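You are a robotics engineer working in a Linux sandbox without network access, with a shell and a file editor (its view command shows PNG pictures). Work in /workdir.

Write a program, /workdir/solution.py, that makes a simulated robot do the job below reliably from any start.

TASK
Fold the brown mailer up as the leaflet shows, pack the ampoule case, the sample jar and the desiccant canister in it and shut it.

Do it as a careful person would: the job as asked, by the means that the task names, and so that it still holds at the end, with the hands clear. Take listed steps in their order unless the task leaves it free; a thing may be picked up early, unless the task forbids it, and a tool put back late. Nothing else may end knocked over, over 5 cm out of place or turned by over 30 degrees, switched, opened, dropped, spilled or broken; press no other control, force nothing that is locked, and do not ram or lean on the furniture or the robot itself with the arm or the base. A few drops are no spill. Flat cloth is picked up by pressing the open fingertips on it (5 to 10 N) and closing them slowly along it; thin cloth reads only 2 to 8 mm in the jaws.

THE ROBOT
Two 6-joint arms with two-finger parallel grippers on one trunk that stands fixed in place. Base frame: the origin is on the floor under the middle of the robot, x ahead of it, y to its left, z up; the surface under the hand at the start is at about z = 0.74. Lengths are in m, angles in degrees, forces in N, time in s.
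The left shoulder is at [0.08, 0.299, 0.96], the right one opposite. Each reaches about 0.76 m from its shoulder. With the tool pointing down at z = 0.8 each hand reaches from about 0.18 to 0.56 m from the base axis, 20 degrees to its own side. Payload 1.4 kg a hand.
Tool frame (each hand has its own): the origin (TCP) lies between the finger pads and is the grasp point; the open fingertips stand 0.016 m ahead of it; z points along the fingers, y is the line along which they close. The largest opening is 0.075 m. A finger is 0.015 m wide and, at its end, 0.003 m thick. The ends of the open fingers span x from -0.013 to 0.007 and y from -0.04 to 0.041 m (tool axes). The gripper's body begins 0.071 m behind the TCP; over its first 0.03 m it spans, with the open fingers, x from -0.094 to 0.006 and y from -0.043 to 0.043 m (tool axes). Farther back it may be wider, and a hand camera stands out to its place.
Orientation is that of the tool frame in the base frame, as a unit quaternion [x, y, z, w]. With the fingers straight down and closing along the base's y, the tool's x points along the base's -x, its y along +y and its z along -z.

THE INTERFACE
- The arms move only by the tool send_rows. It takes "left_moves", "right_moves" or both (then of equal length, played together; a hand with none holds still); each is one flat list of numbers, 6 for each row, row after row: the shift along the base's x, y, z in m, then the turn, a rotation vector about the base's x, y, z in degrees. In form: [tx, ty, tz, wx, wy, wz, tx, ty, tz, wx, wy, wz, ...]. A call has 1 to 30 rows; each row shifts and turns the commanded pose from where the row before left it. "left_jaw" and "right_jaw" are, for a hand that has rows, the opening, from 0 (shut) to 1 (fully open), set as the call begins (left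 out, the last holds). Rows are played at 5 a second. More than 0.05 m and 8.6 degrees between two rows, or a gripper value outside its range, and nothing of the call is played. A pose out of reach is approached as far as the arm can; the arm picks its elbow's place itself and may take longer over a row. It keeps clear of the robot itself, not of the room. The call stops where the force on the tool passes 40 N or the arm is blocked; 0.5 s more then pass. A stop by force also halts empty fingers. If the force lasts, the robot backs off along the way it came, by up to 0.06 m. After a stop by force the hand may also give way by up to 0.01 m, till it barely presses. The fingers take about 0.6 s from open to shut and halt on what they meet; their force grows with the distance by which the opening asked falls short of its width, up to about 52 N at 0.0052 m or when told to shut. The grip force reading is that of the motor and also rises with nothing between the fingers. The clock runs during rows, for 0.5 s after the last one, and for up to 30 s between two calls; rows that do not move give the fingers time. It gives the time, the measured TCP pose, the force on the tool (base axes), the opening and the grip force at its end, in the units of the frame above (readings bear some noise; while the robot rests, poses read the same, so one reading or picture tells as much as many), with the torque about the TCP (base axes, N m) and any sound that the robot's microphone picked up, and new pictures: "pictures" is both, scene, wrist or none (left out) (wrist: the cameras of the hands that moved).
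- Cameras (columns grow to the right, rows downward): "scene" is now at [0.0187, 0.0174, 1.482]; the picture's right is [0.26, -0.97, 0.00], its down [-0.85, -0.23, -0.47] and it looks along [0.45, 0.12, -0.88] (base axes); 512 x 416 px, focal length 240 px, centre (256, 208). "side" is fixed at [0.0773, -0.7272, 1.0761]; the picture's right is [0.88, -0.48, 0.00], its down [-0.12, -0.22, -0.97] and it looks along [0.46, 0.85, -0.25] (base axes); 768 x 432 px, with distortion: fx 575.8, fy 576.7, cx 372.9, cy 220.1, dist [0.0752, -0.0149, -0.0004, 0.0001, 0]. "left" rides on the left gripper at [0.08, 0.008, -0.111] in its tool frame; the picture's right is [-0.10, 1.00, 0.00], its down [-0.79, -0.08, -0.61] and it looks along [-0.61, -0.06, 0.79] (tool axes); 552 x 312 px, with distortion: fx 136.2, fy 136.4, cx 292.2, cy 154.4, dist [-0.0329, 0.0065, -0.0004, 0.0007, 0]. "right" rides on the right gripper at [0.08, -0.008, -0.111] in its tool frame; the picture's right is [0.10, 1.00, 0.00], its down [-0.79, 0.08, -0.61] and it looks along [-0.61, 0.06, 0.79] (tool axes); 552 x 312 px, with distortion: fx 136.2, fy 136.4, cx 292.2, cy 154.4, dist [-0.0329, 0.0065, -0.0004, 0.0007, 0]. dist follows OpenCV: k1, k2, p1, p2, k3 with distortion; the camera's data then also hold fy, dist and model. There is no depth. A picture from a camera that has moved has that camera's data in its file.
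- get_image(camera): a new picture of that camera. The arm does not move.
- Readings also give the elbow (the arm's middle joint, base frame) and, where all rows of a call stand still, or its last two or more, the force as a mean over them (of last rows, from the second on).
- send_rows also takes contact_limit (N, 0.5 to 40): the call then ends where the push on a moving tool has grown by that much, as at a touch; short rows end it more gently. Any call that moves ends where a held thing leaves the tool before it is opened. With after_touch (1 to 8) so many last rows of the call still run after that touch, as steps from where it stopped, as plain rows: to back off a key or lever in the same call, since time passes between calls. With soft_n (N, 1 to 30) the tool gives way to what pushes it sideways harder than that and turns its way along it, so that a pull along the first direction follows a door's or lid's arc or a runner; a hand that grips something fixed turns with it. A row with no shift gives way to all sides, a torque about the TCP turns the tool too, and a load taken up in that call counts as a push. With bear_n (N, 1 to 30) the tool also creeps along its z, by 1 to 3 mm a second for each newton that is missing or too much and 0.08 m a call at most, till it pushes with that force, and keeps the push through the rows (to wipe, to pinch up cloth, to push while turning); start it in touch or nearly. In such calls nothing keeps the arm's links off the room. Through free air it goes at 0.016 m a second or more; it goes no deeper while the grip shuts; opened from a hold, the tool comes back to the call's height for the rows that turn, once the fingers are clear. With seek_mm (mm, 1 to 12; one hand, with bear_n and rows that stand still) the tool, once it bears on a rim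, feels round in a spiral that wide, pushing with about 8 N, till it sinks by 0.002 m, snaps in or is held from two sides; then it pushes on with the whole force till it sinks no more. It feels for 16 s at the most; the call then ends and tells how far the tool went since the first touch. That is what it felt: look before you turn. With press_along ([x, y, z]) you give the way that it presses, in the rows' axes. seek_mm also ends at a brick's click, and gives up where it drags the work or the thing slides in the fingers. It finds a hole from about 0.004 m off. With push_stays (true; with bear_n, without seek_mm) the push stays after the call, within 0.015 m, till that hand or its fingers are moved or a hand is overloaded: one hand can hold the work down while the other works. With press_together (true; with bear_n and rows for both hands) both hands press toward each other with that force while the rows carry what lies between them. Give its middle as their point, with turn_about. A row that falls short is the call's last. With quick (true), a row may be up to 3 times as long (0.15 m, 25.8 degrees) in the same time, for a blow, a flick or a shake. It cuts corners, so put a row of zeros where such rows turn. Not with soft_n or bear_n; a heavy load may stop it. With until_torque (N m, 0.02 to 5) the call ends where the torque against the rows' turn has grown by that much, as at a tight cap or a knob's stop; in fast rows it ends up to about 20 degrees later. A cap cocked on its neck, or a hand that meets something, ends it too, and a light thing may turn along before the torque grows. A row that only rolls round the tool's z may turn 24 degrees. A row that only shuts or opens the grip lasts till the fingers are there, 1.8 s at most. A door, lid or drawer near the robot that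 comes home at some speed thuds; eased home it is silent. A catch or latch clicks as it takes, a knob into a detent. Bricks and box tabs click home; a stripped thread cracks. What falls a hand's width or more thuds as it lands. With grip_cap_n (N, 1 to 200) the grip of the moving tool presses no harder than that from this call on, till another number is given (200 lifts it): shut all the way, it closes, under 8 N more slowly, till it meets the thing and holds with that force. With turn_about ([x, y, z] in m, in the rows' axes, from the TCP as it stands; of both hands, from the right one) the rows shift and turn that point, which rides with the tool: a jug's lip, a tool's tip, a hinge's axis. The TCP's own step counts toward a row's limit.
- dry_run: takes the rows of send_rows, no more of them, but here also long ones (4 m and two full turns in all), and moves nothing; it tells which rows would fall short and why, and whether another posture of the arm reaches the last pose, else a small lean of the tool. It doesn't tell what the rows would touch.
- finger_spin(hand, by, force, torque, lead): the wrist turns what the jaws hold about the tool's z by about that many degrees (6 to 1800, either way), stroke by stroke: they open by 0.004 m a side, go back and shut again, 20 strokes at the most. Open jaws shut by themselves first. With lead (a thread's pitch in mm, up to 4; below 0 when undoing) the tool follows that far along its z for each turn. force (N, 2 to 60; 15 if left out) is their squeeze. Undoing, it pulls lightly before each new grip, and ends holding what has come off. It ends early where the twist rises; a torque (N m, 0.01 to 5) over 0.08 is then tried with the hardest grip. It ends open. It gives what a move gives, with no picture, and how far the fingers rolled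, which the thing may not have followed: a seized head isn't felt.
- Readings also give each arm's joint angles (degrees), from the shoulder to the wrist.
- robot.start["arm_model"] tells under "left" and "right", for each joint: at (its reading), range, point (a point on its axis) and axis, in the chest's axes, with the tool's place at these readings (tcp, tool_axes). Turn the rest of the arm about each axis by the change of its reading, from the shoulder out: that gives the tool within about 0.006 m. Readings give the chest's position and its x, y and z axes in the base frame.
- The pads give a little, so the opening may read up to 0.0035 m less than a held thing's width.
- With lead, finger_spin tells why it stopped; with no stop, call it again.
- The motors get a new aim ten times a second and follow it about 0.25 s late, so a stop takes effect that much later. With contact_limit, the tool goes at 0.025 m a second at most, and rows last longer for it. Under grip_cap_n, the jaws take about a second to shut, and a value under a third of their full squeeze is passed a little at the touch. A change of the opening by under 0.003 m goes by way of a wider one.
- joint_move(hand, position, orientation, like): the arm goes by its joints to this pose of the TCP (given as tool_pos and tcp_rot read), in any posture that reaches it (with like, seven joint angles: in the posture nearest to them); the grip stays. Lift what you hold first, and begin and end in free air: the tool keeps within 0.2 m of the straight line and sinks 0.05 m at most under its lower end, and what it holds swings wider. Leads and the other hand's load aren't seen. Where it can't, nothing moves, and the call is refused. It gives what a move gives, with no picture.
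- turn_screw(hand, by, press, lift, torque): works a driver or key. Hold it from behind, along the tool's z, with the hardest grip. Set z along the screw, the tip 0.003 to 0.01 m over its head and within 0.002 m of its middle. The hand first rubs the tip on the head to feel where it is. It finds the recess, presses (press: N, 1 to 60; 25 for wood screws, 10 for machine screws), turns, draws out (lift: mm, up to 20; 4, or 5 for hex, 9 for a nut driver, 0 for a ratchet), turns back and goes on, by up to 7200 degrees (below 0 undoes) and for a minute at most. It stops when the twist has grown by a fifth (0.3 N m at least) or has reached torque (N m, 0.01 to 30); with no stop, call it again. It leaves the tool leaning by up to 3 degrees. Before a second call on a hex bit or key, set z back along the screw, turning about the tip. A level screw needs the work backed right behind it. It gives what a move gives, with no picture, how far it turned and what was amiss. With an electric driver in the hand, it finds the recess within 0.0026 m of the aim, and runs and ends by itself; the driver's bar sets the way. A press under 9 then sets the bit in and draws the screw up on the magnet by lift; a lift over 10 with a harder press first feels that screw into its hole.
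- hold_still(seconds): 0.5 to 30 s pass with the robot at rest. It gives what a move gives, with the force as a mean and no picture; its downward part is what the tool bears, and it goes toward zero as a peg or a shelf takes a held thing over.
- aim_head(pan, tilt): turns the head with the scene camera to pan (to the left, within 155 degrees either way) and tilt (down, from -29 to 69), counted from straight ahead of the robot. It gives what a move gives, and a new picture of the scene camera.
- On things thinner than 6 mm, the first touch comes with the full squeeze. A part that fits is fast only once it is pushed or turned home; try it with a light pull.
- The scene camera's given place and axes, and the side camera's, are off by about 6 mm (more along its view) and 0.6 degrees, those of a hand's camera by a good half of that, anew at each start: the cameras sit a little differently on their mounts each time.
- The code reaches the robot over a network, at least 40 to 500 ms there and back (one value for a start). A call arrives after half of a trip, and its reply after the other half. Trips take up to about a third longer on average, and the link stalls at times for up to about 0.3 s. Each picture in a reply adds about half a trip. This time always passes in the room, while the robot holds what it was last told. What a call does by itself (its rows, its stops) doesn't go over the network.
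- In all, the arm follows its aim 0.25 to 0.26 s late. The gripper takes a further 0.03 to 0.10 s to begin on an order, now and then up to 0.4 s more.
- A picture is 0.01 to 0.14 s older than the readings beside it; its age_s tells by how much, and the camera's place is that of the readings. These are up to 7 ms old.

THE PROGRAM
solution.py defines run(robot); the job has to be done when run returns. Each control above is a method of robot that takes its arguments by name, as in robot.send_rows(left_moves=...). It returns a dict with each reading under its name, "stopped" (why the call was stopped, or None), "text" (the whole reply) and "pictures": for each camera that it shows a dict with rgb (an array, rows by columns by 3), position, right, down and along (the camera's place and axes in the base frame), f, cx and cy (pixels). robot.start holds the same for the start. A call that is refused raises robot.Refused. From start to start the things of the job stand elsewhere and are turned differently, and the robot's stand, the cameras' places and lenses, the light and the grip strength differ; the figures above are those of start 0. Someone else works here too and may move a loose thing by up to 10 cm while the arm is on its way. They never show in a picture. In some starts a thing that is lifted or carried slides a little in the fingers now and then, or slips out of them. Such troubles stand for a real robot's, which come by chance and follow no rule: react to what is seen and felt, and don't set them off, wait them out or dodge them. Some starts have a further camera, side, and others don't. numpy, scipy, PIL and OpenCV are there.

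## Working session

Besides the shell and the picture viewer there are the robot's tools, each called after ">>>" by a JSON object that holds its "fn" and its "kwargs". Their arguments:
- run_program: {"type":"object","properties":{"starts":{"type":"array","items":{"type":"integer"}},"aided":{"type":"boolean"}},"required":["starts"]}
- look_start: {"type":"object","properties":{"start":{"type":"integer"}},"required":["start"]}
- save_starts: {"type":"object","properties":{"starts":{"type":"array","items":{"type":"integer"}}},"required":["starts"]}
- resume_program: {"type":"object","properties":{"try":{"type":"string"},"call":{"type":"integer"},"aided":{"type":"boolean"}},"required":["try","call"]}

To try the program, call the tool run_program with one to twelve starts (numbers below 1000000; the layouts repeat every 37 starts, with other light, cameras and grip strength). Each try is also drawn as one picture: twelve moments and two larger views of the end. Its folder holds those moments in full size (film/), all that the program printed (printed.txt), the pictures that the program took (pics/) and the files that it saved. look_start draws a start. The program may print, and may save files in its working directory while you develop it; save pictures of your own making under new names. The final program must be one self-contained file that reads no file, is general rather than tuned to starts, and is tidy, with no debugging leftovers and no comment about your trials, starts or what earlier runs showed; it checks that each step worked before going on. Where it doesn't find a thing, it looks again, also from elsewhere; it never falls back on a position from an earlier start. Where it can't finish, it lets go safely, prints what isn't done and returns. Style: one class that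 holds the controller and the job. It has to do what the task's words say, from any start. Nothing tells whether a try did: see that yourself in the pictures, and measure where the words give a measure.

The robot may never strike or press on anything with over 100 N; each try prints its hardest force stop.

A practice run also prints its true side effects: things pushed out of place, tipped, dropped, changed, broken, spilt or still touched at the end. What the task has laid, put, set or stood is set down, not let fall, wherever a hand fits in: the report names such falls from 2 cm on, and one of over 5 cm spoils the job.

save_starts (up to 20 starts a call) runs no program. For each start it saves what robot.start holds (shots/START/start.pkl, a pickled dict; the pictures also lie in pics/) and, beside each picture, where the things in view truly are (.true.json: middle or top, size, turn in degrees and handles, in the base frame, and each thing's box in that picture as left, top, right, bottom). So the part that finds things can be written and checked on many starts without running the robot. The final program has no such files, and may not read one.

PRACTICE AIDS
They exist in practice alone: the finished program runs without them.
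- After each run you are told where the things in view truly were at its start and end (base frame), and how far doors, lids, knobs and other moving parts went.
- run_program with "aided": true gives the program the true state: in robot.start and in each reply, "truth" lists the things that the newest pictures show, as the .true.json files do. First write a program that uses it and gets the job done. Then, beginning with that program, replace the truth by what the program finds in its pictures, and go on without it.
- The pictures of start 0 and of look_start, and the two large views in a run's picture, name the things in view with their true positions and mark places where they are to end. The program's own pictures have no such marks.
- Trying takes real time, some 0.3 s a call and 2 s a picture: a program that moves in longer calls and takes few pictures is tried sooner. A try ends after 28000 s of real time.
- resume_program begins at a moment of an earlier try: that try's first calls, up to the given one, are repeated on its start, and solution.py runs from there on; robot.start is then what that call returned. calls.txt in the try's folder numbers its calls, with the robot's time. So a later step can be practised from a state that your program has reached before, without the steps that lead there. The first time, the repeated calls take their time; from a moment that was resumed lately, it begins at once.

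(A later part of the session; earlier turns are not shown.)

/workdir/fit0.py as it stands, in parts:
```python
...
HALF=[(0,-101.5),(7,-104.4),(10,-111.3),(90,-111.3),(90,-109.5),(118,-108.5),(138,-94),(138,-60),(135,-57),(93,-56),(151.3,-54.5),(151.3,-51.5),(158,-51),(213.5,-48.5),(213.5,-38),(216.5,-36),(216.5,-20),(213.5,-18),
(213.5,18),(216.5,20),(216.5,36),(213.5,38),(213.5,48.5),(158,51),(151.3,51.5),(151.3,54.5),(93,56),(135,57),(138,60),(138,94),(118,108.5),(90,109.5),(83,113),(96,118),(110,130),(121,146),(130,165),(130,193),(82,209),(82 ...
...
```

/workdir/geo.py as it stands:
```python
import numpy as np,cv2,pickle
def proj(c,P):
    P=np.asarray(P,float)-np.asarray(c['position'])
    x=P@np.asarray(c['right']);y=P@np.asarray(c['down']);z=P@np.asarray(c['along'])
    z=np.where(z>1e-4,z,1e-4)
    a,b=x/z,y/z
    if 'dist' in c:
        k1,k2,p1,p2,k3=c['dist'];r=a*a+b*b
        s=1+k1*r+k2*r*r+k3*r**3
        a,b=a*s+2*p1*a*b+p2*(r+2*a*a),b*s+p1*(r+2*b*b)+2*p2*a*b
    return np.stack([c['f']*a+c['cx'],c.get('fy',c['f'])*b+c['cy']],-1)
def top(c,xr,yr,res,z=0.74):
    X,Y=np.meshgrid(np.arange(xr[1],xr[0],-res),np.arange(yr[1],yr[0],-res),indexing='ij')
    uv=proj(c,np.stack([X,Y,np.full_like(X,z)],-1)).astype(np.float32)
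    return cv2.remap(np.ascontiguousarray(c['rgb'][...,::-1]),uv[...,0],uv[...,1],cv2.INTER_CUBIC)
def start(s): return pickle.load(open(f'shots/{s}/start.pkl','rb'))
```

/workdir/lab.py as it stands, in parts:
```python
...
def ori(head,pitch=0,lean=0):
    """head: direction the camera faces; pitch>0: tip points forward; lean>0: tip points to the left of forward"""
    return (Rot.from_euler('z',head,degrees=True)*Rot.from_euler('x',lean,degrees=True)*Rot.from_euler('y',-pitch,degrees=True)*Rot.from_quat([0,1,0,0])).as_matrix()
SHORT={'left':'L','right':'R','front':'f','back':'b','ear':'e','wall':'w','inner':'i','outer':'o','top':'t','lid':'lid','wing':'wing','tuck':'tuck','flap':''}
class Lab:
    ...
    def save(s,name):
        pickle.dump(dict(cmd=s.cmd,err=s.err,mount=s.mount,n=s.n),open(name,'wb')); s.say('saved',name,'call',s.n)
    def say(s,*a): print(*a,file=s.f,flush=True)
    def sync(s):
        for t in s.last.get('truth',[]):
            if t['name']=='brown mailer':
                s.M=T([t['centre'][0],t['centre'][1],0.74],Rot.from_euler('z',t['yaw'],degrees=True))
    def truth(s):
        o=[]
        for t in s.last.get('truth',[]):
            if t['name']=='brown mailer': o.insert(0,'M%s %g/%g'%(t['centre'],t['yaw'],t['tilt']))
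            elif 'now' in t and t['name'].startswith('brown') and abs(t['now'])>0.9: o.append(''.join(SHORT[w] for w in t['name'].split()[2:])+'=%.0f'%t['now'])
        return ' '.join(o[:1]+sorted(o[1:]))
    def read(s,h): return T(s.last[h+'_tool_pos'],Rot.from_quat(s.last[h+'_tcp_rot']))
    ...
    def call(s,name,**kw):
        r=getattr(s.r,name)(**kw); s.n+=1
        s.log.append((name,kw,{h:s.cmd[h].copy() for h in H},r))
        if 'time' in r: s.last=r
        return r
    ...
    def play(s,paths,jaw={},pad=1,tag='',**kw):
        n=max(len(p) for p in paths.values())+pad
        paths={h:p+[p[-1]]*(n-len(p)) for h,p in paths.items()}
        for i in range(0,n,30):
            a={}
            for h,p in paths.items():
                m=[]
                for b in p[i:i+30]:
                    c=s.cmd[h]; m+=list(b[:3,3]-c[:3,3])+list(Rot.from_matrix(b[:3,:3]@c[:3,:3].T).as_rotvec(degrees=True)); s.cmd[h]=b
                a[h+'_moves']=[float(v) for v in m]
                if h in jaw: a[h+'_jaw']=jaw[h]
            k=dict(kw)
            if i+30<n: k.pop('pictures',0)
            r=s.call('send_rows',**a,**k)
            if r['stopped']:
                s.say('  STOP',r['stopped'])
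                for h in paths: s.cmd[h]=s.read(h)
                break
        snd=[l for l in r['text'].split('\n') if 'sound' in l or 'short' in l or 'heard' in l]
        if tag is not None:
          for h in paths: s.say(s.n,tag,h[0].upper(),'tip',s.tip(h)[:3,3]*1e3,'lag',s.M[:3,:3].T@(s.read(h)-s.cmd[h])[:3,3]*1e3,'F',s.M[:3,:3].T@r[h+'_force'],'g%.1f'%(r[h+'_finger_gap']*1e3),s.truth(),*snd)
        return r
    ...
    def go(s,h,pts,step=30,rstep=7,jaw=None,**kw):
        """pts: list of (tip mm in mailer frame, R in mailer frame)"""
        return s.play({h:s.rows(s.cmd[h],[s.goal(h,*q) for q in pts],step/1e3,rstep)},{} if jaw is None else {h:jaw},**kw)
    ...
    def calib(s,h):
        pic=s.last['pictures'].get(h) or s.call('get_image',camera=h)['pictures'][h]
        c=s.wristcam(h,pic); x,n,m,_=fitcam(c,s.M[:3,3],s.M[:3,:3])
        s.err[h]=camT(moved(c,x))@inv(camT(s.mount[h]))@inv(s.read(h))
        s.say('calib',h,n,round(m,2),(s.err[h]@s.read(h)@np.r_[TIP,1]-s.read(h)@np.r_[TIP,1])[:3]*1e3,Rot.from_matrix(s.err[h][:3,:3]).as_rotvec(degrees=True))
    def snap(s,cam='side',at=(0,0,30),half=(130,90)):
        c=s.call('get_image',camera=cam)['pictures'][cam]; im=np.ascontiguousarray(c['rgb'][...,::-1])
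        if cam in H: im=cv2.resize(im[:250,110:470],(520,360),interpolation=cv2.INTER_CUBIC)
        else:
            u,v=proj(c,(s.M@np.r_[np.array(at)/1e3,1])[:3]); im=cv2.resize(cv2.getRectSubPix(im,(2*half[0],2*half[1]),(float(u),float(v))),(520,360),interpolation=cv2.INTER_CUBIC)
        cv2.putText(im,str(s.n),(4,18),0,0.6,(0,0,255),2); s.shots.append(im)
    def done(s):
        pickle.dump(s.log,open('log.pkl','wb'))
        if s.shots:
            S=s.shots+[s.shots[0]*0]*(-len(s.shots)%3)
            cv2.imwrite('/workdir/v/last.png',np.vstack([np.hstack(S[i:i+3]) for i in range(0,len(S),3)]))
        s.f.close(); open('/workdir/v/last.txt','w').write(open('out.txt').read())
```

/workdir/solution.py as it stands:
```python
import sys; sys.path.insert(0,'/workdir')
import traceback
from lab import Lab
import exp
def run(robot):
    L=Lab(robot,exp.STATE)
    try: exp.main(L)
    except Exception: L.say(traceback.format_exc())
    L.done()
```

View /workdir/v/last.png

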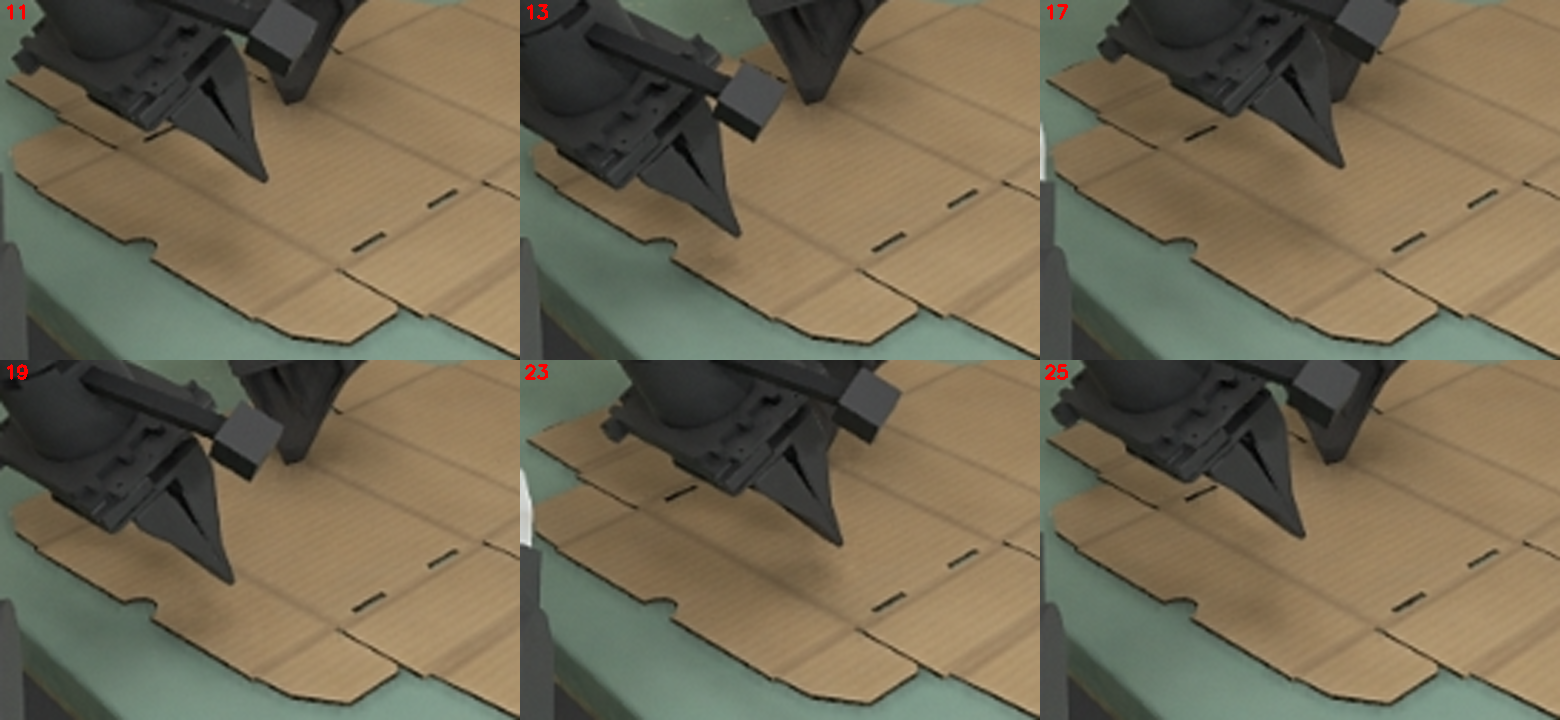

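```bash
cd /workdir; cat > exp.py <<'E'
from lab import *
STATE='/workdir/s1.pkl'
def pol(a,r,t=4):
    a=np.radians(a); return (-54-r*np.cos(a)-t*np.sin(a), 1.5+r*np.sin(a)-t*np.cos(a))
def main(L):
    Rl=ori(20,15)
    L.go('left',[((40,0,20),Rl),((25,42,20),Rl),((25,42,-22),Rl)],step=15,tag='press')
    Rr=ori(180,0,-45); g=14; o=np.array([0,1,1])*g/2*0.707
    L.go('right',[((25,-122,50),Rr),((25,-120+o[1],22),Rr)],jaw=g/75,pictures='wrist',tag=None); L.calib('right')
    L.go('right',[((25,-118,-5)+o,Rr),((25,-101,-4)+o,Rr)],step=4,tag='in')
    L.go('right',[((25,-101,14)+o,Rr),((25,-96,32)+o,Rr),((25,-86,45)+o,Rr)],step=4,tag='up')
    if 'fw' not in L.truth(): return
    L.snap(at=(30,-40,30),half=(91,63))
    L.go('right',[((25,-120,40)+o,Rr)],step=8,tag='off')
    L.go('right',[((25,-125,8),Rr)],jaw=0,step=8,tag='off')
    L.go('right',[((25,*pol(20,45)),Rr)],step=8,tag='under')
    for a in (70,90,110,130,150):
        path=[((25,*pol(b,42)),Rr) for b in range(a-40,a+1,10)]
        L.go('right',path,step=12,tag='fold%d'%a)
        if a in(130,): L.snap(at=(30,-40,30),half=(91,63))
        L.go('right',[((25,*pol(b,42)),Rr) for b in range(a-10,a-61,-10)],step=12,tag='back')
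        if a in(130,): L.snap(at=(30,-40,30),half=(91,63))
    L.call('hold_still',seconds=5); L.say(L.truth())
    L.save('/workdir/s2.pkl')
E
```

```text
(no output)
```

>>> {"fn": "resume_program", "kwargs": {"try": "005_start8", "call": 3, "aided": true}}

```text
start 8: the program ran to its end; ended at 20 s after 4 calls; force stops 0; side effects: sample box is still touched; picture: runs/007_start8/film.png
truly, at the start (base frame, m): brown mailer middle [0.404, 0.01, 0.741], turned -84.0 degrees; ampoule case middle [0.386, -0.299, 0.749], turned 162.0 degrees; brown mailer inside top [0.408, 0.01, 0.743], turned -84.0 degrees; sample jar middle [0.398, 0.397, 0.752], turned 176.0 degrees; desiccant canister middle [0.517, 0.222, 0.748], turned 168.0 degrees; brown mailer front wall middle [0.321, 0.001, 0.741], turned to 0.0 degrees (shut 90.0, open 0.0); brown mailer right front ear middle [0.334, -0.112, 0.741], turned to -0.0 degrees (shut 90.0, open 0.0); brown mailer right outer wall middle [0.416, -0.112, 0.741], turned to -0.0 degrees (shut 90.0, open 0.0); brown mailer left front ear middle [0.311, 0.115, 0.741], turned to -0.0 degrees (shut 90.0, open 0.0); brown mailer right wall top middle [0.419, -0.144, 0.741], turned to 0.0 degrees (shut 90.0, open 0.0); brown mailer left inner wall middle [0.385, 0.195, 0.741], turned to 0.0 degrees (shut 90.0, open 0.0); brown mailer left wall top middle [0.388, 0.164, 0.741], turned to 0.0 degrees (shut 90.0, open 0.0); brown mailer left outer wall middle [0.391, 0.132, 0.741], turned to -0.0 degrees (shut 90.0, open 0.0); brown mailer right inner wall middle [0.422, -0.176, 0.741], turned to 0.0 degrees (shut 90.0, open 0.0); brown mailer back wall middle [0.486, 0.018, 0.741], turned to -0.0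 degrees (shut 90.0, open 0.0); brown mailer right back ear middle [0.496, -0.095, 0.741], turned to 0.0 degrees (shut 90.0, open 0.0)
truly, at the end (base frame, m): brown mailer middle [0.404, 0.009, 0.741], turned -84.0 degrees; ampoule case middle [0.386, -0.299, 0.749], turned 162.0 degrees; brown mailer inside top [0.408, 0.01, 0.743], turned -84.0 degrees; sample jar middle [0.398, 0.397, 0.752], turned 176.0 degrees; desiccant canister middle [0.517, 0.222, 0.748], turned 168.0 degrees; brown mailer back wall middle [0.487, 0.018, 0.741], turned to 0.0 degrees (shut 90.0, open 0.0); brown mailer front wall middle [0.322, 0.001, 0.742], turned to 0.0 degrees (shut 90.0, open 0.0); brown mailer right back ear middle [0.496, -0.095, 0.741], turned to 0.0 degrees (shut 90.0, open 0.0); brown mailer right outer wall middle [0.416, -0.112, 0.741], turned to 0.0 degrees (shut 90.0, open 0.0); brown mailer right front ear middle [0.334, -0.112, 0.742], turned to 0.0 degrees (shut 90.0, open 0.0); brown mailer lid middle [0.567, 0.026, 0.742], turned to -0.0 degrees (shut 90.0, open 0.0); brown mailer right wall top middle [0.419, -0.145, 0.742], turned to -0.0 degrees (shut 90.0, open 0.0); brown mailer left back ear middle [0.474, 0.131, 0.742], turned to 0.0 degrees (shut 90.0, open 0.0); brown mailer right lid wing middle [0.578, -0.077, 0.741], turned to 0.0 degrees (shut 90.0, open 0.0); brown mailer left outer wall middle [0.392, 0.131, 0.742], turned to 0.0 degrees (shut 90.0, open 0.0); brown mailer right inner wall middle [0.422, -0.176, 0.742], turned to -0.0 degrees (shut 90.0, open 0.0)
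truly, parts that move: brown mailer front wall turns from 90 (shut) to 0 (open) degrees: 0 at the start, 0 to 0 on the way, 0 at the end; brown mailer right front ear turns from 90 (shut) to 0 (open) degrees: -0 at the start, -0 to -0 on the way, 0 at the end; brown mailer right outer wall turns from 90 (shut) to 0 (open) degrees: -0 at the start, -0 to -0 on the way, 0 at the end; brown mailer left front ear turns from 90 (shut) to 0 (open) degrees: -0 at the start, -0 to -0 on the way, 0 at the end; brown mailer right wall top turns from 90 (shut) to 0 (open) degrees: 0 at the start, 0 to 0 on the way, -0 at the end; brown mailer left inner wall turns from 90 (shut) to 0 (open) degrees: 0 at the start, 0 to 0 on the way, 0 at the end; brown mailer left wall top turns from 90 (shut) to 0 (open) degrees: 0 at the start, 0 to 0 on the way, 0 at the end; brown mailer left outer wall turns from 90 (shut) to 0 (open) degrees: -0 at the start, -0 to -0 on the way, 0 at the end
```

```bash
cd /workdir; cat v/last.txt
```

```text
4 press L tip [26.7 42.1  4.5] lag [ 2.3 -0.4 26.5] F [-3.  -2.8  8. ] g0.0 M[0.404, 0.009, 0.741] -84/0
calib right 191 0.22 [ 2.4 -3.9 -2.4] [-0.5 -0.8 -0.8]
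6 in R tip [  26.3 -116.    37.2] lag [  1.9 -19.5  36.4] F [-0.5 -0.6  1.5] g13.9 M[0.404, 0.009, 0.741] -84/0 right hand out of reach, approached as far as the arm can: row 3 (row 3: the arm would meet the robot's body; short by 0.004 m and 0.0 degrees)
7 up R tip [  32.4 -103.6   77.9] lag [  7.6 -22.1  28.1] F [-0.2  0.2 -2.2] g13.9 M[0.404, 0.009, 0.741] -84/0
```

View /workdir/v/last.png

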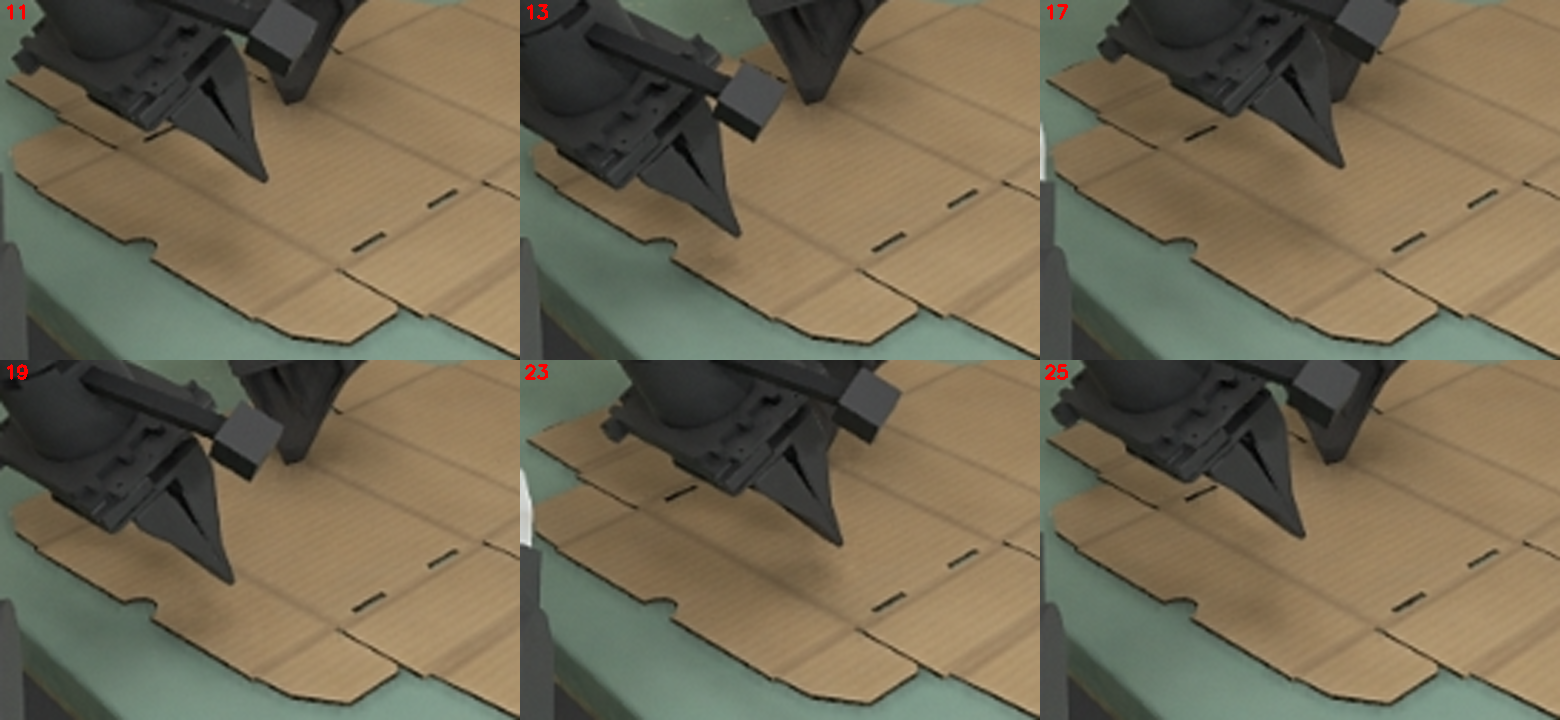

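```bash
cd /workdir
cat > t5.py <<'E'
from geo import *
from scipy.optimize import least_squares
c2=start(2)['pictures']['side'];c6=start(6)['pictures']['side']; print(c2['rgb'].shape,c6['rgb'].shape)
for a,b in (((346,332),(302,315)),((168,352),(129,316)),((346,371),(301,355))):
    r=least_squares(lambda P:np.r_[proj(c2,P)-a,proj(c6,P)-b],[0.1,-0.4,0.9]); print(r.x,r.fun)
for s in (0,1,2):
  m=start(s)['arm_model']
  from scipy.spatial.transform import Rotation as Rot
  for h in m:
    a=m[h]; P=np.array(a['point']);A=np.array(a['axis']);tcp=np.array(a['tcp']);TA=np.array(a['tool_axes'])
    for j in range(6,-1,-1):
        if j==2: continue
        R=Rot.from_rotvec(-A[j]*np.radians(a['at'][j]-[0,0,0,90,0,90,0][j]))
        P[j+1:]=R.apply(P[j+1:]-P[j])+P[j];A[j+1:]=R.apply(A[j+1:]);tcp=R.apply(tcp-P[j])+P[j];TA=R.apply(TA)
    if s<1: print(h,P.round(4).tolist(),A.round(3).tolist(),tcp.round(4),TA.round(3).tolist())
    else: print(tcp.round(4))
E
python3 t5.py
```

```text
(432, 768, 3) (432, 768, 3)
[ 0.16799142 -0.42322516  0.84649006] [ 0.16896569 -0.91200406 -0.32575696  0.83938839]
[-0.07585033 -0.40481685  0.84972222] [-0.96659395  6.61502905  2.57964171 -6.70403768]
[ 0.16508767 -0.42972592  0.78653414] [ 0.3252626  -1.95198578 -0.70122069  1.77406553]
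left [[0.06, 0.3, -0.0409], [0.08, 0.3, 0.0], [0.08, 0.3, 0.0], [0.08, 0.3, 0.264], [0.3251, 0.3, 0.324], [0.3991, 0.3, 0.3635], [0.4344, 0.3, 0.3239]] [[0.0, 0.0, -1.0], [0.0, 1.0, 0.0], [0.0, 0.0, 0.0], [0.0, 1.0, -0.0], [0.0, 1.0, -0.0], [0.0, -0.0, 1.0], [-1.0, 0.0, 0.0]] [0.5654 0.2999 0.2799] [[-0.0, 0.0, -1.0], [0.0, 1.0, 0.0], [1.0, -0.0, -0.0]]
right [[0.06, -0.3, -0.0409], [0.08, -0.2999, 0.0], [0.08, -0.2999, 0.0], [0.08, -0.3, 0.264], [0.325, -0.3, 0.324], [0.3991, -0.3, 0.3635], [0.4343, -0.3, 0.324]] [[0.0, 0.0, 1.0], [-0.0, 1.0, 0.0], [0.0, 0.0, 0.0], [-0.0, 1.0, -0.0], [-0.0, 1.0, -0.0], [-0.0, -0.0, -1.0], [1.0, 0.0, -0.0]] [ 0.5654 -0.2999  0.28  ] [[-0.0, -0.0, -1.0], [-0.0, 1.0, -0.0], [1.0, 0.0, -0.0]]
[0.5653 0.3001 0.2801]
[ 0.5653 -0.3001  0.28  ]
[0.5654 0.3    0.2801]
[ 0.5653 -0.3     0.2799]
```

```bash
cd /workdir
python3 - <<'E'
s=open('lab.py').read()
s=s.replace("""            if r['stopped']:
""","""            if 'out of reach' in r['text']:
                s.say('  SHORT',[l for l in r['text'].split('\\n') if 'out of reach' in l])
                for h in paths:
                    if h+' hand out of reach' in r['text']: s.cmd[h]=s.read(h)
                raise RuntimeError('short')
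            if r['stopped']:
""")
s=s.replace("        if s.shots:\n","        if not s.shots: s.shots=[np.zeros((10,10,3),np.uint8)]\n        if s.shots:\n")
open('lab.py','w').write(s)
s=open('exp.py').read()
s=s.replace("Rr=ori(180,0,-45); g=14; o=np.array([0,1,1])*g/2*0.707","Rr=ori(180,0,-30); g=16; o=np.array([0,0.866,0.5])*g/2")
open('exp.py','w').write(s)
E
```

```text
(no output)
```

>>> {"fn": "resume_program", "kwargs": {"try": "005_start8", "call": 3, "aided": true}}

```text
start 8: the program ran to its end; ended at 21 s after 4 calls; force stops 1, the hardest at 40 N; side effects: sample box is still touched; picture: runs/008_start8/film.png
truly, at the start (base frame, m): brown mailer middle [0.404, 0.01, 0.741], turned -84.0 degrees; ampoule case middle [0.386, -0.299, 0.749], turned 162.0 degrees; brown mailer inside top [0.408, 0.01, 0.743], turned -84.0 degrees; sample jar middle [0.398, 0.397, 0.752], turned 176.0 degrees; desiccant canister middle [0.517, 0.222, 0.748], turned 168.0 degrees; brown mailer front wall middle [0.321, 0.001, 0.741], turned to 0.0 degrees (shut 90.0, open 0.0); brown mailer right front ear middle [0.334, -0.112, 0.741], turned to -0.0 degrees (shut 90.0, open 0.0); brown mailer right outer wall middle [0.416, -0.112, 0.741], turned to -0.0 degrees (shut 90.0, open 0.0); brown mailer left front ear middle [0.311, 0.115, 0.741], turned to -0.0 degrees (shut 90.0, open 0.0); brown mailer right wall top middle [0.419, -0.144, 0.741], turned to 0.0 degrees (shut 90.0, open 0.0); brown mailer left inner wall middle [0.385, 0.195, 0.741], turned to 0.0 degrees (shut 90.0, open 0.0); brown mailer left wall top middle [0.388, 0.164, 0.741], turned to 0.0 degrees (shut 90.0, open 0.0); brown mailer left outer wall middle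 [0.391, 0.132, 0.741], turned to -0.0 degrees (shut 90.0, open 0.0); brown mailer right inner wall middle [0.422, -0.176, 0.741], turned to 0.0 degrees (shut 90.0, open 0.0); brown mailer back wall middle [0.486, 0.018, 0.741], turned to -0.0 degrees (shut 90.0, open 0.0); brown mailer right back ear middle [0.496, -0.095, 0.741], turned to 0.0 degrees (shut 90.0, open 0.0)
truly, at the end (base frame, m): brown mailer middle [0.404, 0.009, 0.742], turned -84.0 degrees; ampoule case middle [0.386, -0.299, 0.749], turned 162.0 degrees; brown mailer inside top [0.408, 0.01, 0.743], turned -84.0 degrees; sample jar middle [0.398, 0.397, 0.752], turned 176.0 degrees; desiccant canister middle [0.517, 0.222, 0.748], turned 168.0 degrees; brown mailer back wall middle [0.487, 0.018, 0.742], turned to 0.0 degrees (shut 90.0, open 0.0); brown mailer front wall middle [0.322, 0.001, 0.742], turned to -0.0 degrees (shut 90.0, open 0.0); brown mailer right front ear middle [0.334, -0.112, 0.742], turned to 0.0 degrees (shut 90.0, open 0.0); brown mailer right back ear middle [0.497, -0.095, 0.742], turned to 0.0 degrees (shut 90.0, open 0.0); brown mailer right outer wall middle [0.416, -0.112, 0.742], turned to 0.0 degrees (shut 90.0, open 0.0); brown mailer lid middle [0.568, 0.026, 0.742], turned to -0.0 degrees (shut 90.0, open 0.0); brown mailer right wall top middle [0.42, -0.145, 0.742], turned to -0.0 degrees (shut 90.0, open 0.0); brown mailer left back ear middle [0.474, 0.131, 0.742], turned to 0.0 degrees (shut 90.0, open 0.0); brown mailer right lid wing middle [0.579, -0.077, 0.742], turned to 0.0 degrees (shut 90.0, open 0.0); brown mailer left front ear middle [0.311, 0.114, 0.742], turned to 0.0 degrees (shut 90.0, open 0.0); brown mailer left outer wall middle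 [0.392, 0.131, 0.742], turned to 0.0 degrees (shut 90.0, open 0.0)
truly, parts that move: brown mailer front wall turns from 90 (shut) to 0 (open) degrees: 0 at the start, 0 to 0 on the way, -0 at the end; brown mailer right front ear turns from 90 (shut) to 0 (open) degrees: -0 at the start, -0 to -0 on the way, 0 at the end; brown mailer right outer wall turns from 90 (shut) to 0 (open) degrees: -0 at the start, -0 to -0 on the way, 0 at the end; brown mailer left front ear turns from 90 (shut) to 0 (open) degrees: -0 at the start, -0 to -0 on the way, 0 at the end; brown mailer right wall top turns from 90 (shut) to 0 (open) degrees: 0 at the start, 0 to 0 on the way, -0 at the end; brown mailer left inner wall turns from 90 (shut) to 0 (open) degrees: 0 at the start, 0 to 0 on the way, 0 at the end; brown mailer left wall top turns from 90 (shut) to 0 (open) degrees: 0 at the start, 0 to 0 on the way, 0 at the end; brown mailer left outer wall turns from 90 (shut) to 0 (open) degrees: -0 at the start, -0 to -0 on the way, 0 at the end
```

```bash
cd /workdir; cat v/last.txt
```

```text
4 press L tip [26.7 42.1  4.5] lag [ 2.3 -0.4 26.5] F [-3.  -2.8  8. ] g0.0 M[0.404, 0.009, 0.741] -84/0
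calib right 202 0.26 [ 0.3 -5.1 -1.2] [-0.5 -0.6 -0.4]
  STOP stopped in row 9 (right hand): the force on the tool passed its limit at 40 N (the readings are from after the stop); the commanded pose is now the measured one
6 in R tip [  26.9 -109.9    6.7] lag [0. 0. 0.] F [0.1 0.4 0. ] g15.9 M[0.404, 0.009, 0.741] -84/0
7 up R tip [ 30.4 -82.5  41.4] lag [ 5.1 -3.3 -7.6] F [-0.7 -0.5 -2.2] g15.9 M[0.404, 0.009, 0.742] -84/0
```

View /workdir/v/last.png

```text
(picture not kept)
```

```bash
cd /workdir; python3 -c "
import pickle,cv2,numpy as np,glob
L=pickle.load(open('runs/008_start8/log.pkl','rb'))
print(L[2][3]['text'][:1500]); print(np.array(L[2][1]['right_moves']).reshape(-1,6).round(4)[[0,5,6,8,9]])
fs=sorted(glob.glob('runs/008_start8/film/*')); print(fs)
cv2.imwrite('v/a.png',np.hstack([cv2.resize(cv2.imread(f)[60:330,100:420],None,fx=2,fy=2,interpolation=cv2.INTER_CUBIC) for f in fs[-6:-4]]))
"
```

```text
time: 17.2
left_tool_pos: [0.4469, -0.0131, 0.762]
left_tcp_rot: [0.55, 0.826, -0.058, 0.11]
left_force: [0.0, -0.9, 1.8]
left_wrist_torque: [0.02, 0.05, 0.03]
left_finger_gap: 0.0
left_finger_force: 42.4
left_joint angles: [39.5, 58.6, 0.0, 66.4, 41.7, 84.7, -27.2]
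left_elbow: [0.2458, 0.1443, 1.0951]
right_tool_pos: [0.2885, -0.0229, 0.7614]
right_tcp_rot: [0.721, -0.644, 0.17, -0.189]
right_force: [0.4, -0.1, 0.0]
right_wrist_torque: [0.06, 0.02, 0.03]
right_finger_gap: 0.0159
right_finger_force: 0.0
right_joint angles: [65.5, 34.4, 0.0, 122.1, 7.4, 115.0, -34.6]
right_elbow: [0.1298, -0.1462, 1.1778]
right joints allow a turn about the tool's z of: [50.0, -40.0]
chest position: [-0.0001, -0.0002, 0.96]
chest axes: [[1.0, 0.0, 0.0], [0.0, 1.0, 0.0], [0.0, 0.0, 1.0]]
head pan, tilt: [4.8, 59.9]
stops so far: 1, the hardest at 40 N
stopped in row 9 (right hand): the force on the tool passed its limit at 40 N (the readings are from after the stop); the commanded pose is now the measured one
[[ 0.0003  0.0009 -0.0036  0.0892  0.1001  0.0652]
 [ 0.0003  0.0009 -0.0036  0.0892  0.1001  0.0652]
 [ 0.0034  0.0004  0.0002  0.      0.     -0.    ]
 [ 0.0034  0.0004  0.0002  0.      0.      0.    ]
 [ 0.0034  0.0004  0.0002  0.      0.      0.    ]]
['runs/008_start8/film/00_0s.png', 'runs/008_start8/film/01_0s.png', 'runs/008_start8/film/02_5s.png', 'runs/008_start8/film/03_5s.png', 'runs/008_start8/film/04_5s.png', 'runs/008_start8/film/05_11s.png', 'runs/008_start8/film/06_11s.png', 'runs/008_start8/film/07_17s.png', 'runs/008_start8/film/08_17s.png', 'runs/008_start8/film/09_17s.png', 'runs/008_start8/film/10_21s.png', 'runs/008_start8/film/11_21s.png']
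```

View /workdir/v/a.png

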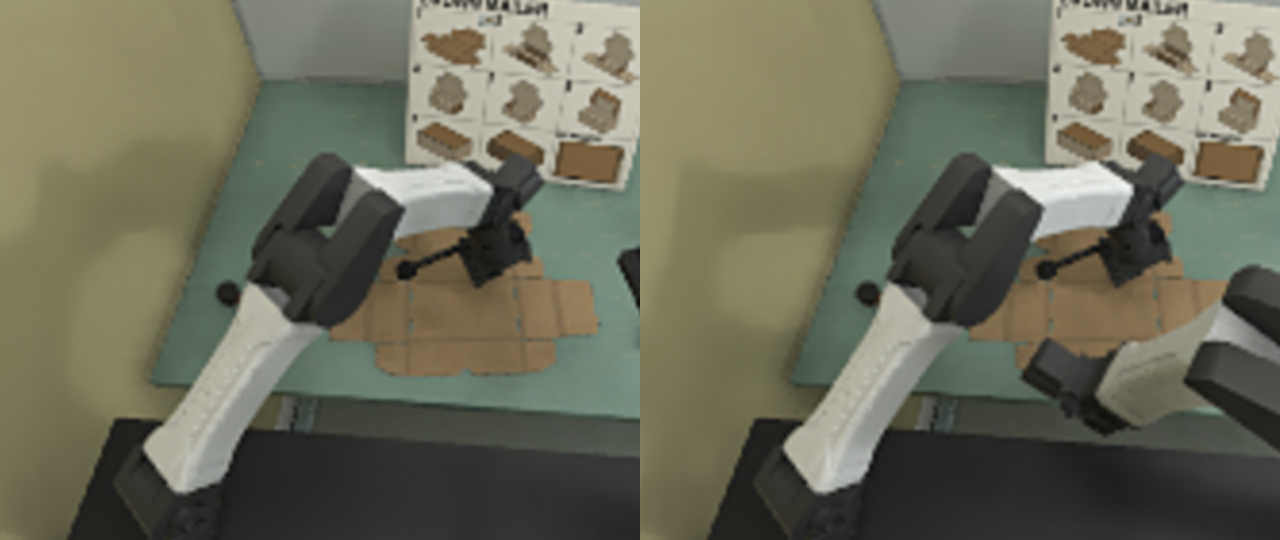

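```bash
cd /workdir
python3 - <<'E'
s=open('exp.py').read()
s=s.replace("""    L.go('right',[((25,-118,-5)+o,Rr),((25,-101,-4)+o,Rr)],step=4,tag='in')
""","""    L.go('right',[((25,-119,-5)+o,Rr)],step=4,tag='down')
    L.go('right',[((25,-102,-2)+o,Rr)],step=3,tag='in')
""").replace("if 'fw' not in L.truth(): return","if 'fw' not in L.truth(): L.snap(at=(30,-40,30),half=(91,63)); return")
open('exp.py','w').write(s)
E
```

```text
(no output)
```

>>> {"fn": "resume_program", "kwargs": {"try": "005_start8", "call": 3, "aided": true}}

```text
start 8: the program ran to its end; ended at 23 s after 6 calls; force stops 0; side effects: sample box is still touched; picture: runs/009_start8/film.png
truly, at the start (base frame, m): brown mailer middle [0.404, 0.01, 0.741], turned -84.0 degrees; ampoule case middle [0.386, -0.299, 0.749], turned 162.0 degrees; brown mailer inside top [0.408, 0.01, 0.743], turned -84.0 degrees; sample jar middle [0.398, 0.397, 0.752], turned 176.0 degrees; desiccant canister middle [0.517, 0.222, 0.748], turned 168.0 degrees; brown mailer front wall middle [0.321, 0.001, 0.741], turned to 0.0 degrees (shut 90.0, open 0.0); brown mailer right front ear middle [0.334, -0.112, 0.741], turned to -0.0 degrees (shut 90.0, open 0.0); brown mailer right outer wall middle [0.416, -0.112, 0.741], turned to -0.0 degrees (shut 90.0, open 0.0); brown mailer left front ear middle [0.311, 0.115, 0.741], turned to -0.0 degrees (shut 90.0, open 0.0); brown mailer right wall top middle [0.419, -0.144, 0.741], turned to 0.0 degrees (shut 90.0, open 0.0); brown mailer left inner wall middle [0.385, 0.195, 0.741], turned to 0.0 degrees (shut 90.0, open 0.0); brown mailer left wall top middle [0.388, 0.164, 0.741], turned to 0.0 degrees (shut 90.0, open 0.0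); brown mailer left outer wall middle [0.391, 0.132, 0.741], turned to -0.0 degrees (shut 90.0, open 0.0); brown mailer right inner wall middle [0.422, -0.176, 0.741], turned to 0.0 degrees (shut 90.0, open 0.0); brown mailer back wall middle [0.486, 0.018, 0.741], turned to -0.0 degrees (shut 90.0, open 0.0); brown mailer right back ear middle [0.496, -0.095, 0.741], turned to 0.0 degrees (shut 90.0, open 0.0)
truly, at the end (base frame, m): brown mailer middle [0.406, 0.008, 0.741], turned -84.0 degrees; ampoule case middle [0.386, -0.299, 0.749], turned 162.0 degrees; brown mailer inside top [0.41, 0.009, 0.743], turned -84.0 degrees; sample jar middle [0.398, 0.397, 0.752], turned 176.0 degrees; desiccant canister middle [0.517, 0.222, 0.748], turned 168.0 degrees; brown mailer back wall middle [0.489, 0.017, 0.741], turned to 0.0 degrees (shut 90.0, open 0.0); brown mailer front wall middle [0.324, 0.0, 0.742], turned to 0.0 degrees (shut 90.0, open 0.0); brown mailer right back ear middle [0.499, -0.096, 0.742], turned to 0.0 degrees (shut 90.0, open 0.0); brown mailer right front ear middle [0.337, -0.113, 0.742], turned to 0.0 degrees (shut 90.0, open 0.0); brown mailer right outer wall middle [0.419, -0.114, 0.741], turned to 0.0 degrees (shut 90.0, open 0.0); brown mailer lid middle [0.57, 0.025, 0.742], turned to -0.0 degrees (shut 90.0, open 0.0); brown mailer right wall top middle [0.422, -0.146, 0.742], turned to -0.0 degrees (shut 90.0, open 0.0); brown mailer left back ear middle [0.476, 0.13, 0.742], turned to 0.0 degrees (shut 90.0, open 0.0); brown mailer left front ear middle [0.314, 0.113, 0.742], turned to 0.0 degrees (shut 90.0, open 0.0); brown mailer right lid wing middle [0.581, -0.077, 0.742], turned to 0.0 degrees (shut 90.0, open 0.0); brown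 mailer left outer wall middle [0.394, 0.13, 0.742], turned to 0.0 degrees (shut 90.0, open 0.0)
truly, parts that move: brown mailer front wall turns from 90 (shut) to 0 (open) degrees: 0 at the start, 0 to 0 on the way, 0 at the end; brown mailer right front ear turns from 90 (shut) to 0 (open) degrees: -0 at the start, -0 to -0 on the way, 0 at the end; brown mailer right outer wall turns from 90 (shut) to 0 (open) degrees: -0 at the start, -0 to -0 on the way, 0 at the end; brown mailer left front ear turns from 90 (shut) to 0 (open) degrees: -0 at the start, -0 to -0 on the way, 0 at the end; brown mailer right wall top turns from 90 (shut) to 0 (open) degrees: 0 at the start, 0 to 0 on the way, -0 at the end; brown mailer left inner wall turns from 90 (shut) to 0 (open) degrees: 0 at the start, 0 to 0 on the way, 0 at the end; brown mailer left wall top turns from 90 (shut) to 0 (open) degrees: 0 at the start, 0 to 0 on the way, 0 at the end; brown mailer left outer wall turns from 90 (shut) to 0 (open) degrees: -0 at the start, -0 to -0 on the way, 0 at the end
```

```bash
cd /workdir; cat v/last.txt
```

```text
4 press L tip [26.7 42.1  4.5] lag [ 2.3 -0.4 26.5] F [-3.  -2.8  8. ] g0.0 M[0.404, 0.009, 0.741] -84/0
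calib right 202 0.26 [ 0.3 -5.1 -1.2] [-0.5 -0.6 -0.4]
6 down R tip [  26.4 -113.4    6. ] lag [ 1.5 -1.3  7. ] F [ 2.2 -3.8  5.2] g15.9 M[0.404, 0.009, 0.741] -84/0
7 in R tip [  26.7 -102.2    6.3] lag [ 1.7 -7.   4.4] F [ 2.3 -4.1  3.4] g16.1 M[0.406, 0.009, 0.741] -84/0
8 up R tip [ 28.6 -83.4  43.1] lag [ 3.4 -4.4 -5.9] F [ 0.  -0.5 -1.3] g16.0 M[0.406, 0.008, 0.741] -84/0
```

View /workdir/v/last.png

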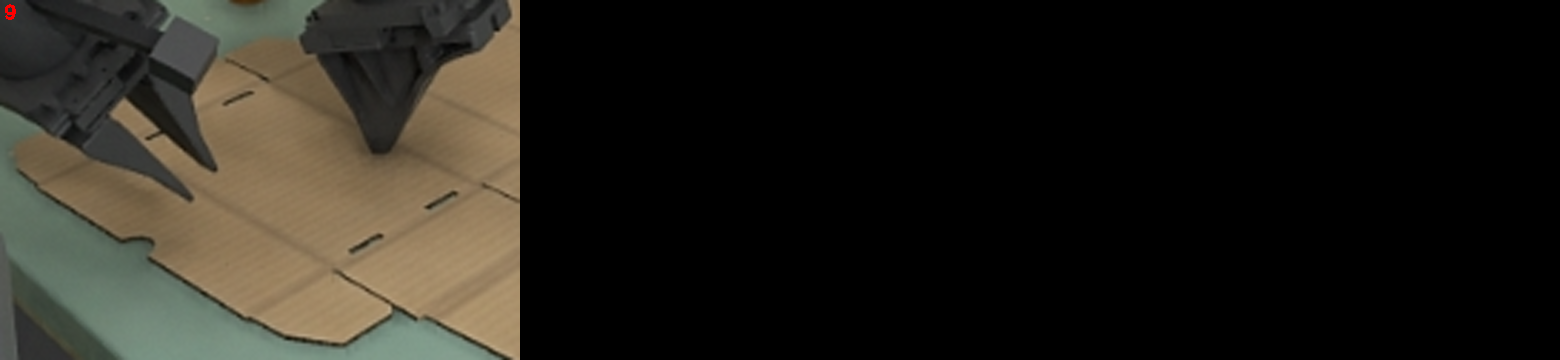

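```bash
cd /workdir; cat > exp.py <<'E'
from lab import *
STATE='/workdir/s1.pkl'
def pol(a,r,t=4):
    a=np.radians(a); return (-54-r*np.cos(a)-t*np.sin(a), 1.5+r*np.sin(a)-t*np.cos(a))
def main(L):
    Rl=ori(20,15)
    L.go('left',[((40,0,20),Rl),((25,42,20),Rl),((25,42,-40),Rl)],step=15,tag='press')
    for lean,g,pre in ((30,16,20),(12,0,16),(15,30,16),(0,0,16),(15,30,26)):
        L.say('---',lean,g,pre); L.sync()
        a=np.radians(lean); Rr=ori(180,0,-lean); o=np.array([0,np.cos(a),np.sin(a)])*g/2
        L.go('right',[((25,-122,50),Rr),((25,-120,20)+o,Rr)],jaw=g/75,pictures='wrist',tag=None); L.calib('right')
        L.go('right',[((25,-119,-5)+o,Rr)],step=4,tag='down')
        L.go('right',[((25,-112-pre,-2)+o+[0,2*pre,0],Rr)],step=3,tag='in')
        for z in (8,12,17,25): 
            L.go('right',[((25,-112+pre,z)+o,Rr)],step=2,tag='up')
        if 'fw' in L.truth(): break
    else: return
    L.go('right',[((25,-96,34)+o,Rr),((25,-86,45)+o,Rr)],step=4,tag='up')
    L.snap(at=(30,-40,30),half=(91,63))
    L.go('right',[((25,-120,40)+o,Rr)],step=8,tag='off')
    Rr=ori(180,0,-28)
    L.go('right',[((25,-122,8),Rr)],jaw=0,step=8,tag='off')
    L.go('right',[((25,*pol(20,45)),Rr)],step=8,tag='under')
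    for a in (70,90,110,130,150):
        path=[((25,*pol(b,42)),Rr) for b in range(a-40,a+1,10)]
        L.go('right',path,step=12,tag='fold%d'%a)
        if a in(130,): L.snap(at=(30,-40,30),half=(91,63))
        L.go('right',[((25,*pol(b,42)),Rr) for b in range(a-10,a-61,-10)],step=12,tag='back')
        if a in(130,): L.snap(at=(30,-40,30),half=(91,63))
    L.call('hold_still',seconds=5); L.say(L.truth())
    L.save('/workdir/s2.pkl')
E
```

```text
(no output)
```

>>> {"fn": "resume_program", "kwargs": {"try": "005_start8", "call": 3, "aided": true}}

```text
start 8: the program ran to its end; ended at 55 s after 23 calls; force stops 1, the hardest at 40 N; side effects: sample box is still touched; picture: runs/010_start8/film.png
truly, at the start (base frame, m): brown mailer middle [0.404, 0.01, 0.741], turned -84.0 degrees; ampoule case middle [0.386, -0.299, 0.749], turned 162.0 degrees; brown mailer inside top [0.408, 0.01, 0.743], turned -84.0 degrees; sample jar middle [0.398, 0.397, 0.752], turned 176.0 degrees; desiccant canister middle [0.517, 0.222, 0.748], turned 168.0 degrees; brown mailer front wall middle [0.321, 0.001, 0.741], turned to 0.0 degrees (shut 90.0, open 0.0); brown mailer right front ear middle [0.334, -0.112, 0.741], turned to -0.0 degrees (shut 90.0, open 0.0); brown mailer right outer wall middle [0.416, -0.112, 0.741], turned to -0.0 degrees (shut 90.0, open 0.0); brown mailer left front ear middle [0.311, 0.115, 0.741], turned to -0.0 degrees (shut 90.0, open 0.0); brown mailer right wall top middle [0.419, -0.144, 0.741], turned to 0.0 degrees (shut 90.0, open 0.0); brown mailer left inner wall middle [0.385, 0.195, 0.741], turned to 0.0 degrees (shut 90.0, open 0.0); brown mailer left wall top middle [0.388, 0.164, 0.741],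 turned to 0.0 degrees (shut 90.0, open 0.0); brown mailer left outer wall middle [0.391, 0.132, 0.741], turned to -0.0 degrees (shut 90.0, open 0.0); brown mailer right inner wall middle [0.422, -0.176, 0.741], turned to 0.0 degrees (shut 90.0, open 0.0); brown mailer back wall middle [0.486, 0.018, 0.741], turned to -0.0 degrees (shut 90.0, open 0.0); brown mailer right back ear middle [0.496, -0.095, 0.741], turned to 0.0 degrees (shut 90.0, open 0.0)
truly, at the end (base frame, m): brown mailer middle [0.423, 0.009, 0.741], turned -82.0 degrees; ampoule case middle [0.386, -0.299, 0.749], turned 162.0 degrees; brown mailer inside top [0.427, 0.01, 0.743], turned -82.0 degrees; sample jar middle [0.398, 0.397, 0.752], turned 176.0 degrees; desiccant canister middle [0.517, 0.222, 0.748], turned 168.0 degrees; brown mailer back wall middle [0.505, 0.021, 0.741], turned to -0.0 degrees (shut 90.0, open 0.0); brown mailer front wall middle [0.341, -0.002, 0.742], turned to 0.0 degrees (shut 90.0, open 0.0); brown mailer right outer wall middle [0.44, -0.112, 0.742], turned to 0.0 degrees (shut 90.0, open 0.0); brown mailer right front ear middle [0.358, -0.115, 0.742], turned to 0.0 degrees (shut 90.0, open 0.0); brown mailer right back ear middle [0.52, -0.092, 0.742], turned to 0.0 degrees (shut 90.0, open 0.0); brown mailer right wall top middle [0.445, -0.144, 0.742], turned to 0.0 degrees (shut 90.0, open 0.0); brown mailer lid middle [0.586, 0.032, 0.742], turned to 0.0 degrees (shut 90.0, open 0.0); brown mailer left outer wall middle [0.406, 0.13, 0.742], turned to 0.0 degrees (shut 90.0, open 0.0); brown mailer left back ear middle [0.488, 0.133, 0.742], turned to 0.0 degrees (shut 90.0, open 0.0); brown mailer left front ear middle [0.326, 0.11, 0.742], turned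 to 0.0 degrees (shut 90.0, open 0.0); brown mailer right inner wall middle [0.449, -0.176, 0.742], turned to 0.0 degrees (shut 90.0, open 0.0)
truly, parts that move: brown mailer front wall turns from 90 (shut) to 0 (open) degrees: 0 at the start, 0 to 0 on the way, 0 at the end; brown mailer right front ear turns from 90 (shut) to 0 (open) degrees: -0 at the start, -0 to -0 on the way, 0 at the end; brown mailer right outer wall turns from 90 (shut) to 0 (open) degrees: -0 at the start, -0 to -0 on the way, 0 at the end; brown mailer left front ear turns from 90 (shut) to 0 (open) degrees: -0 at the start, -0 to -0 on the way, 0 at the end; brown mailer right wall top turns from 90 (shut) to 0 (open) degrees: 0 at the start, 0 to 0 on the way, 0 at the end; brown mailer left inner wall turns from 90 (shut) to 0 (open) degrees: 0 at the start, 0 to 0 on the way, 0 at the end; brown mailer left wall top turns from 90 (shut) to 0 (open) degrees: 0 at the start, 0 to 0 on the way, 0 at the end; brown mailer left outer wall turns from 90 (shut) to 0 (open) degrees: -0 at the start, -0 to -0 on the way, 0 at the end
```

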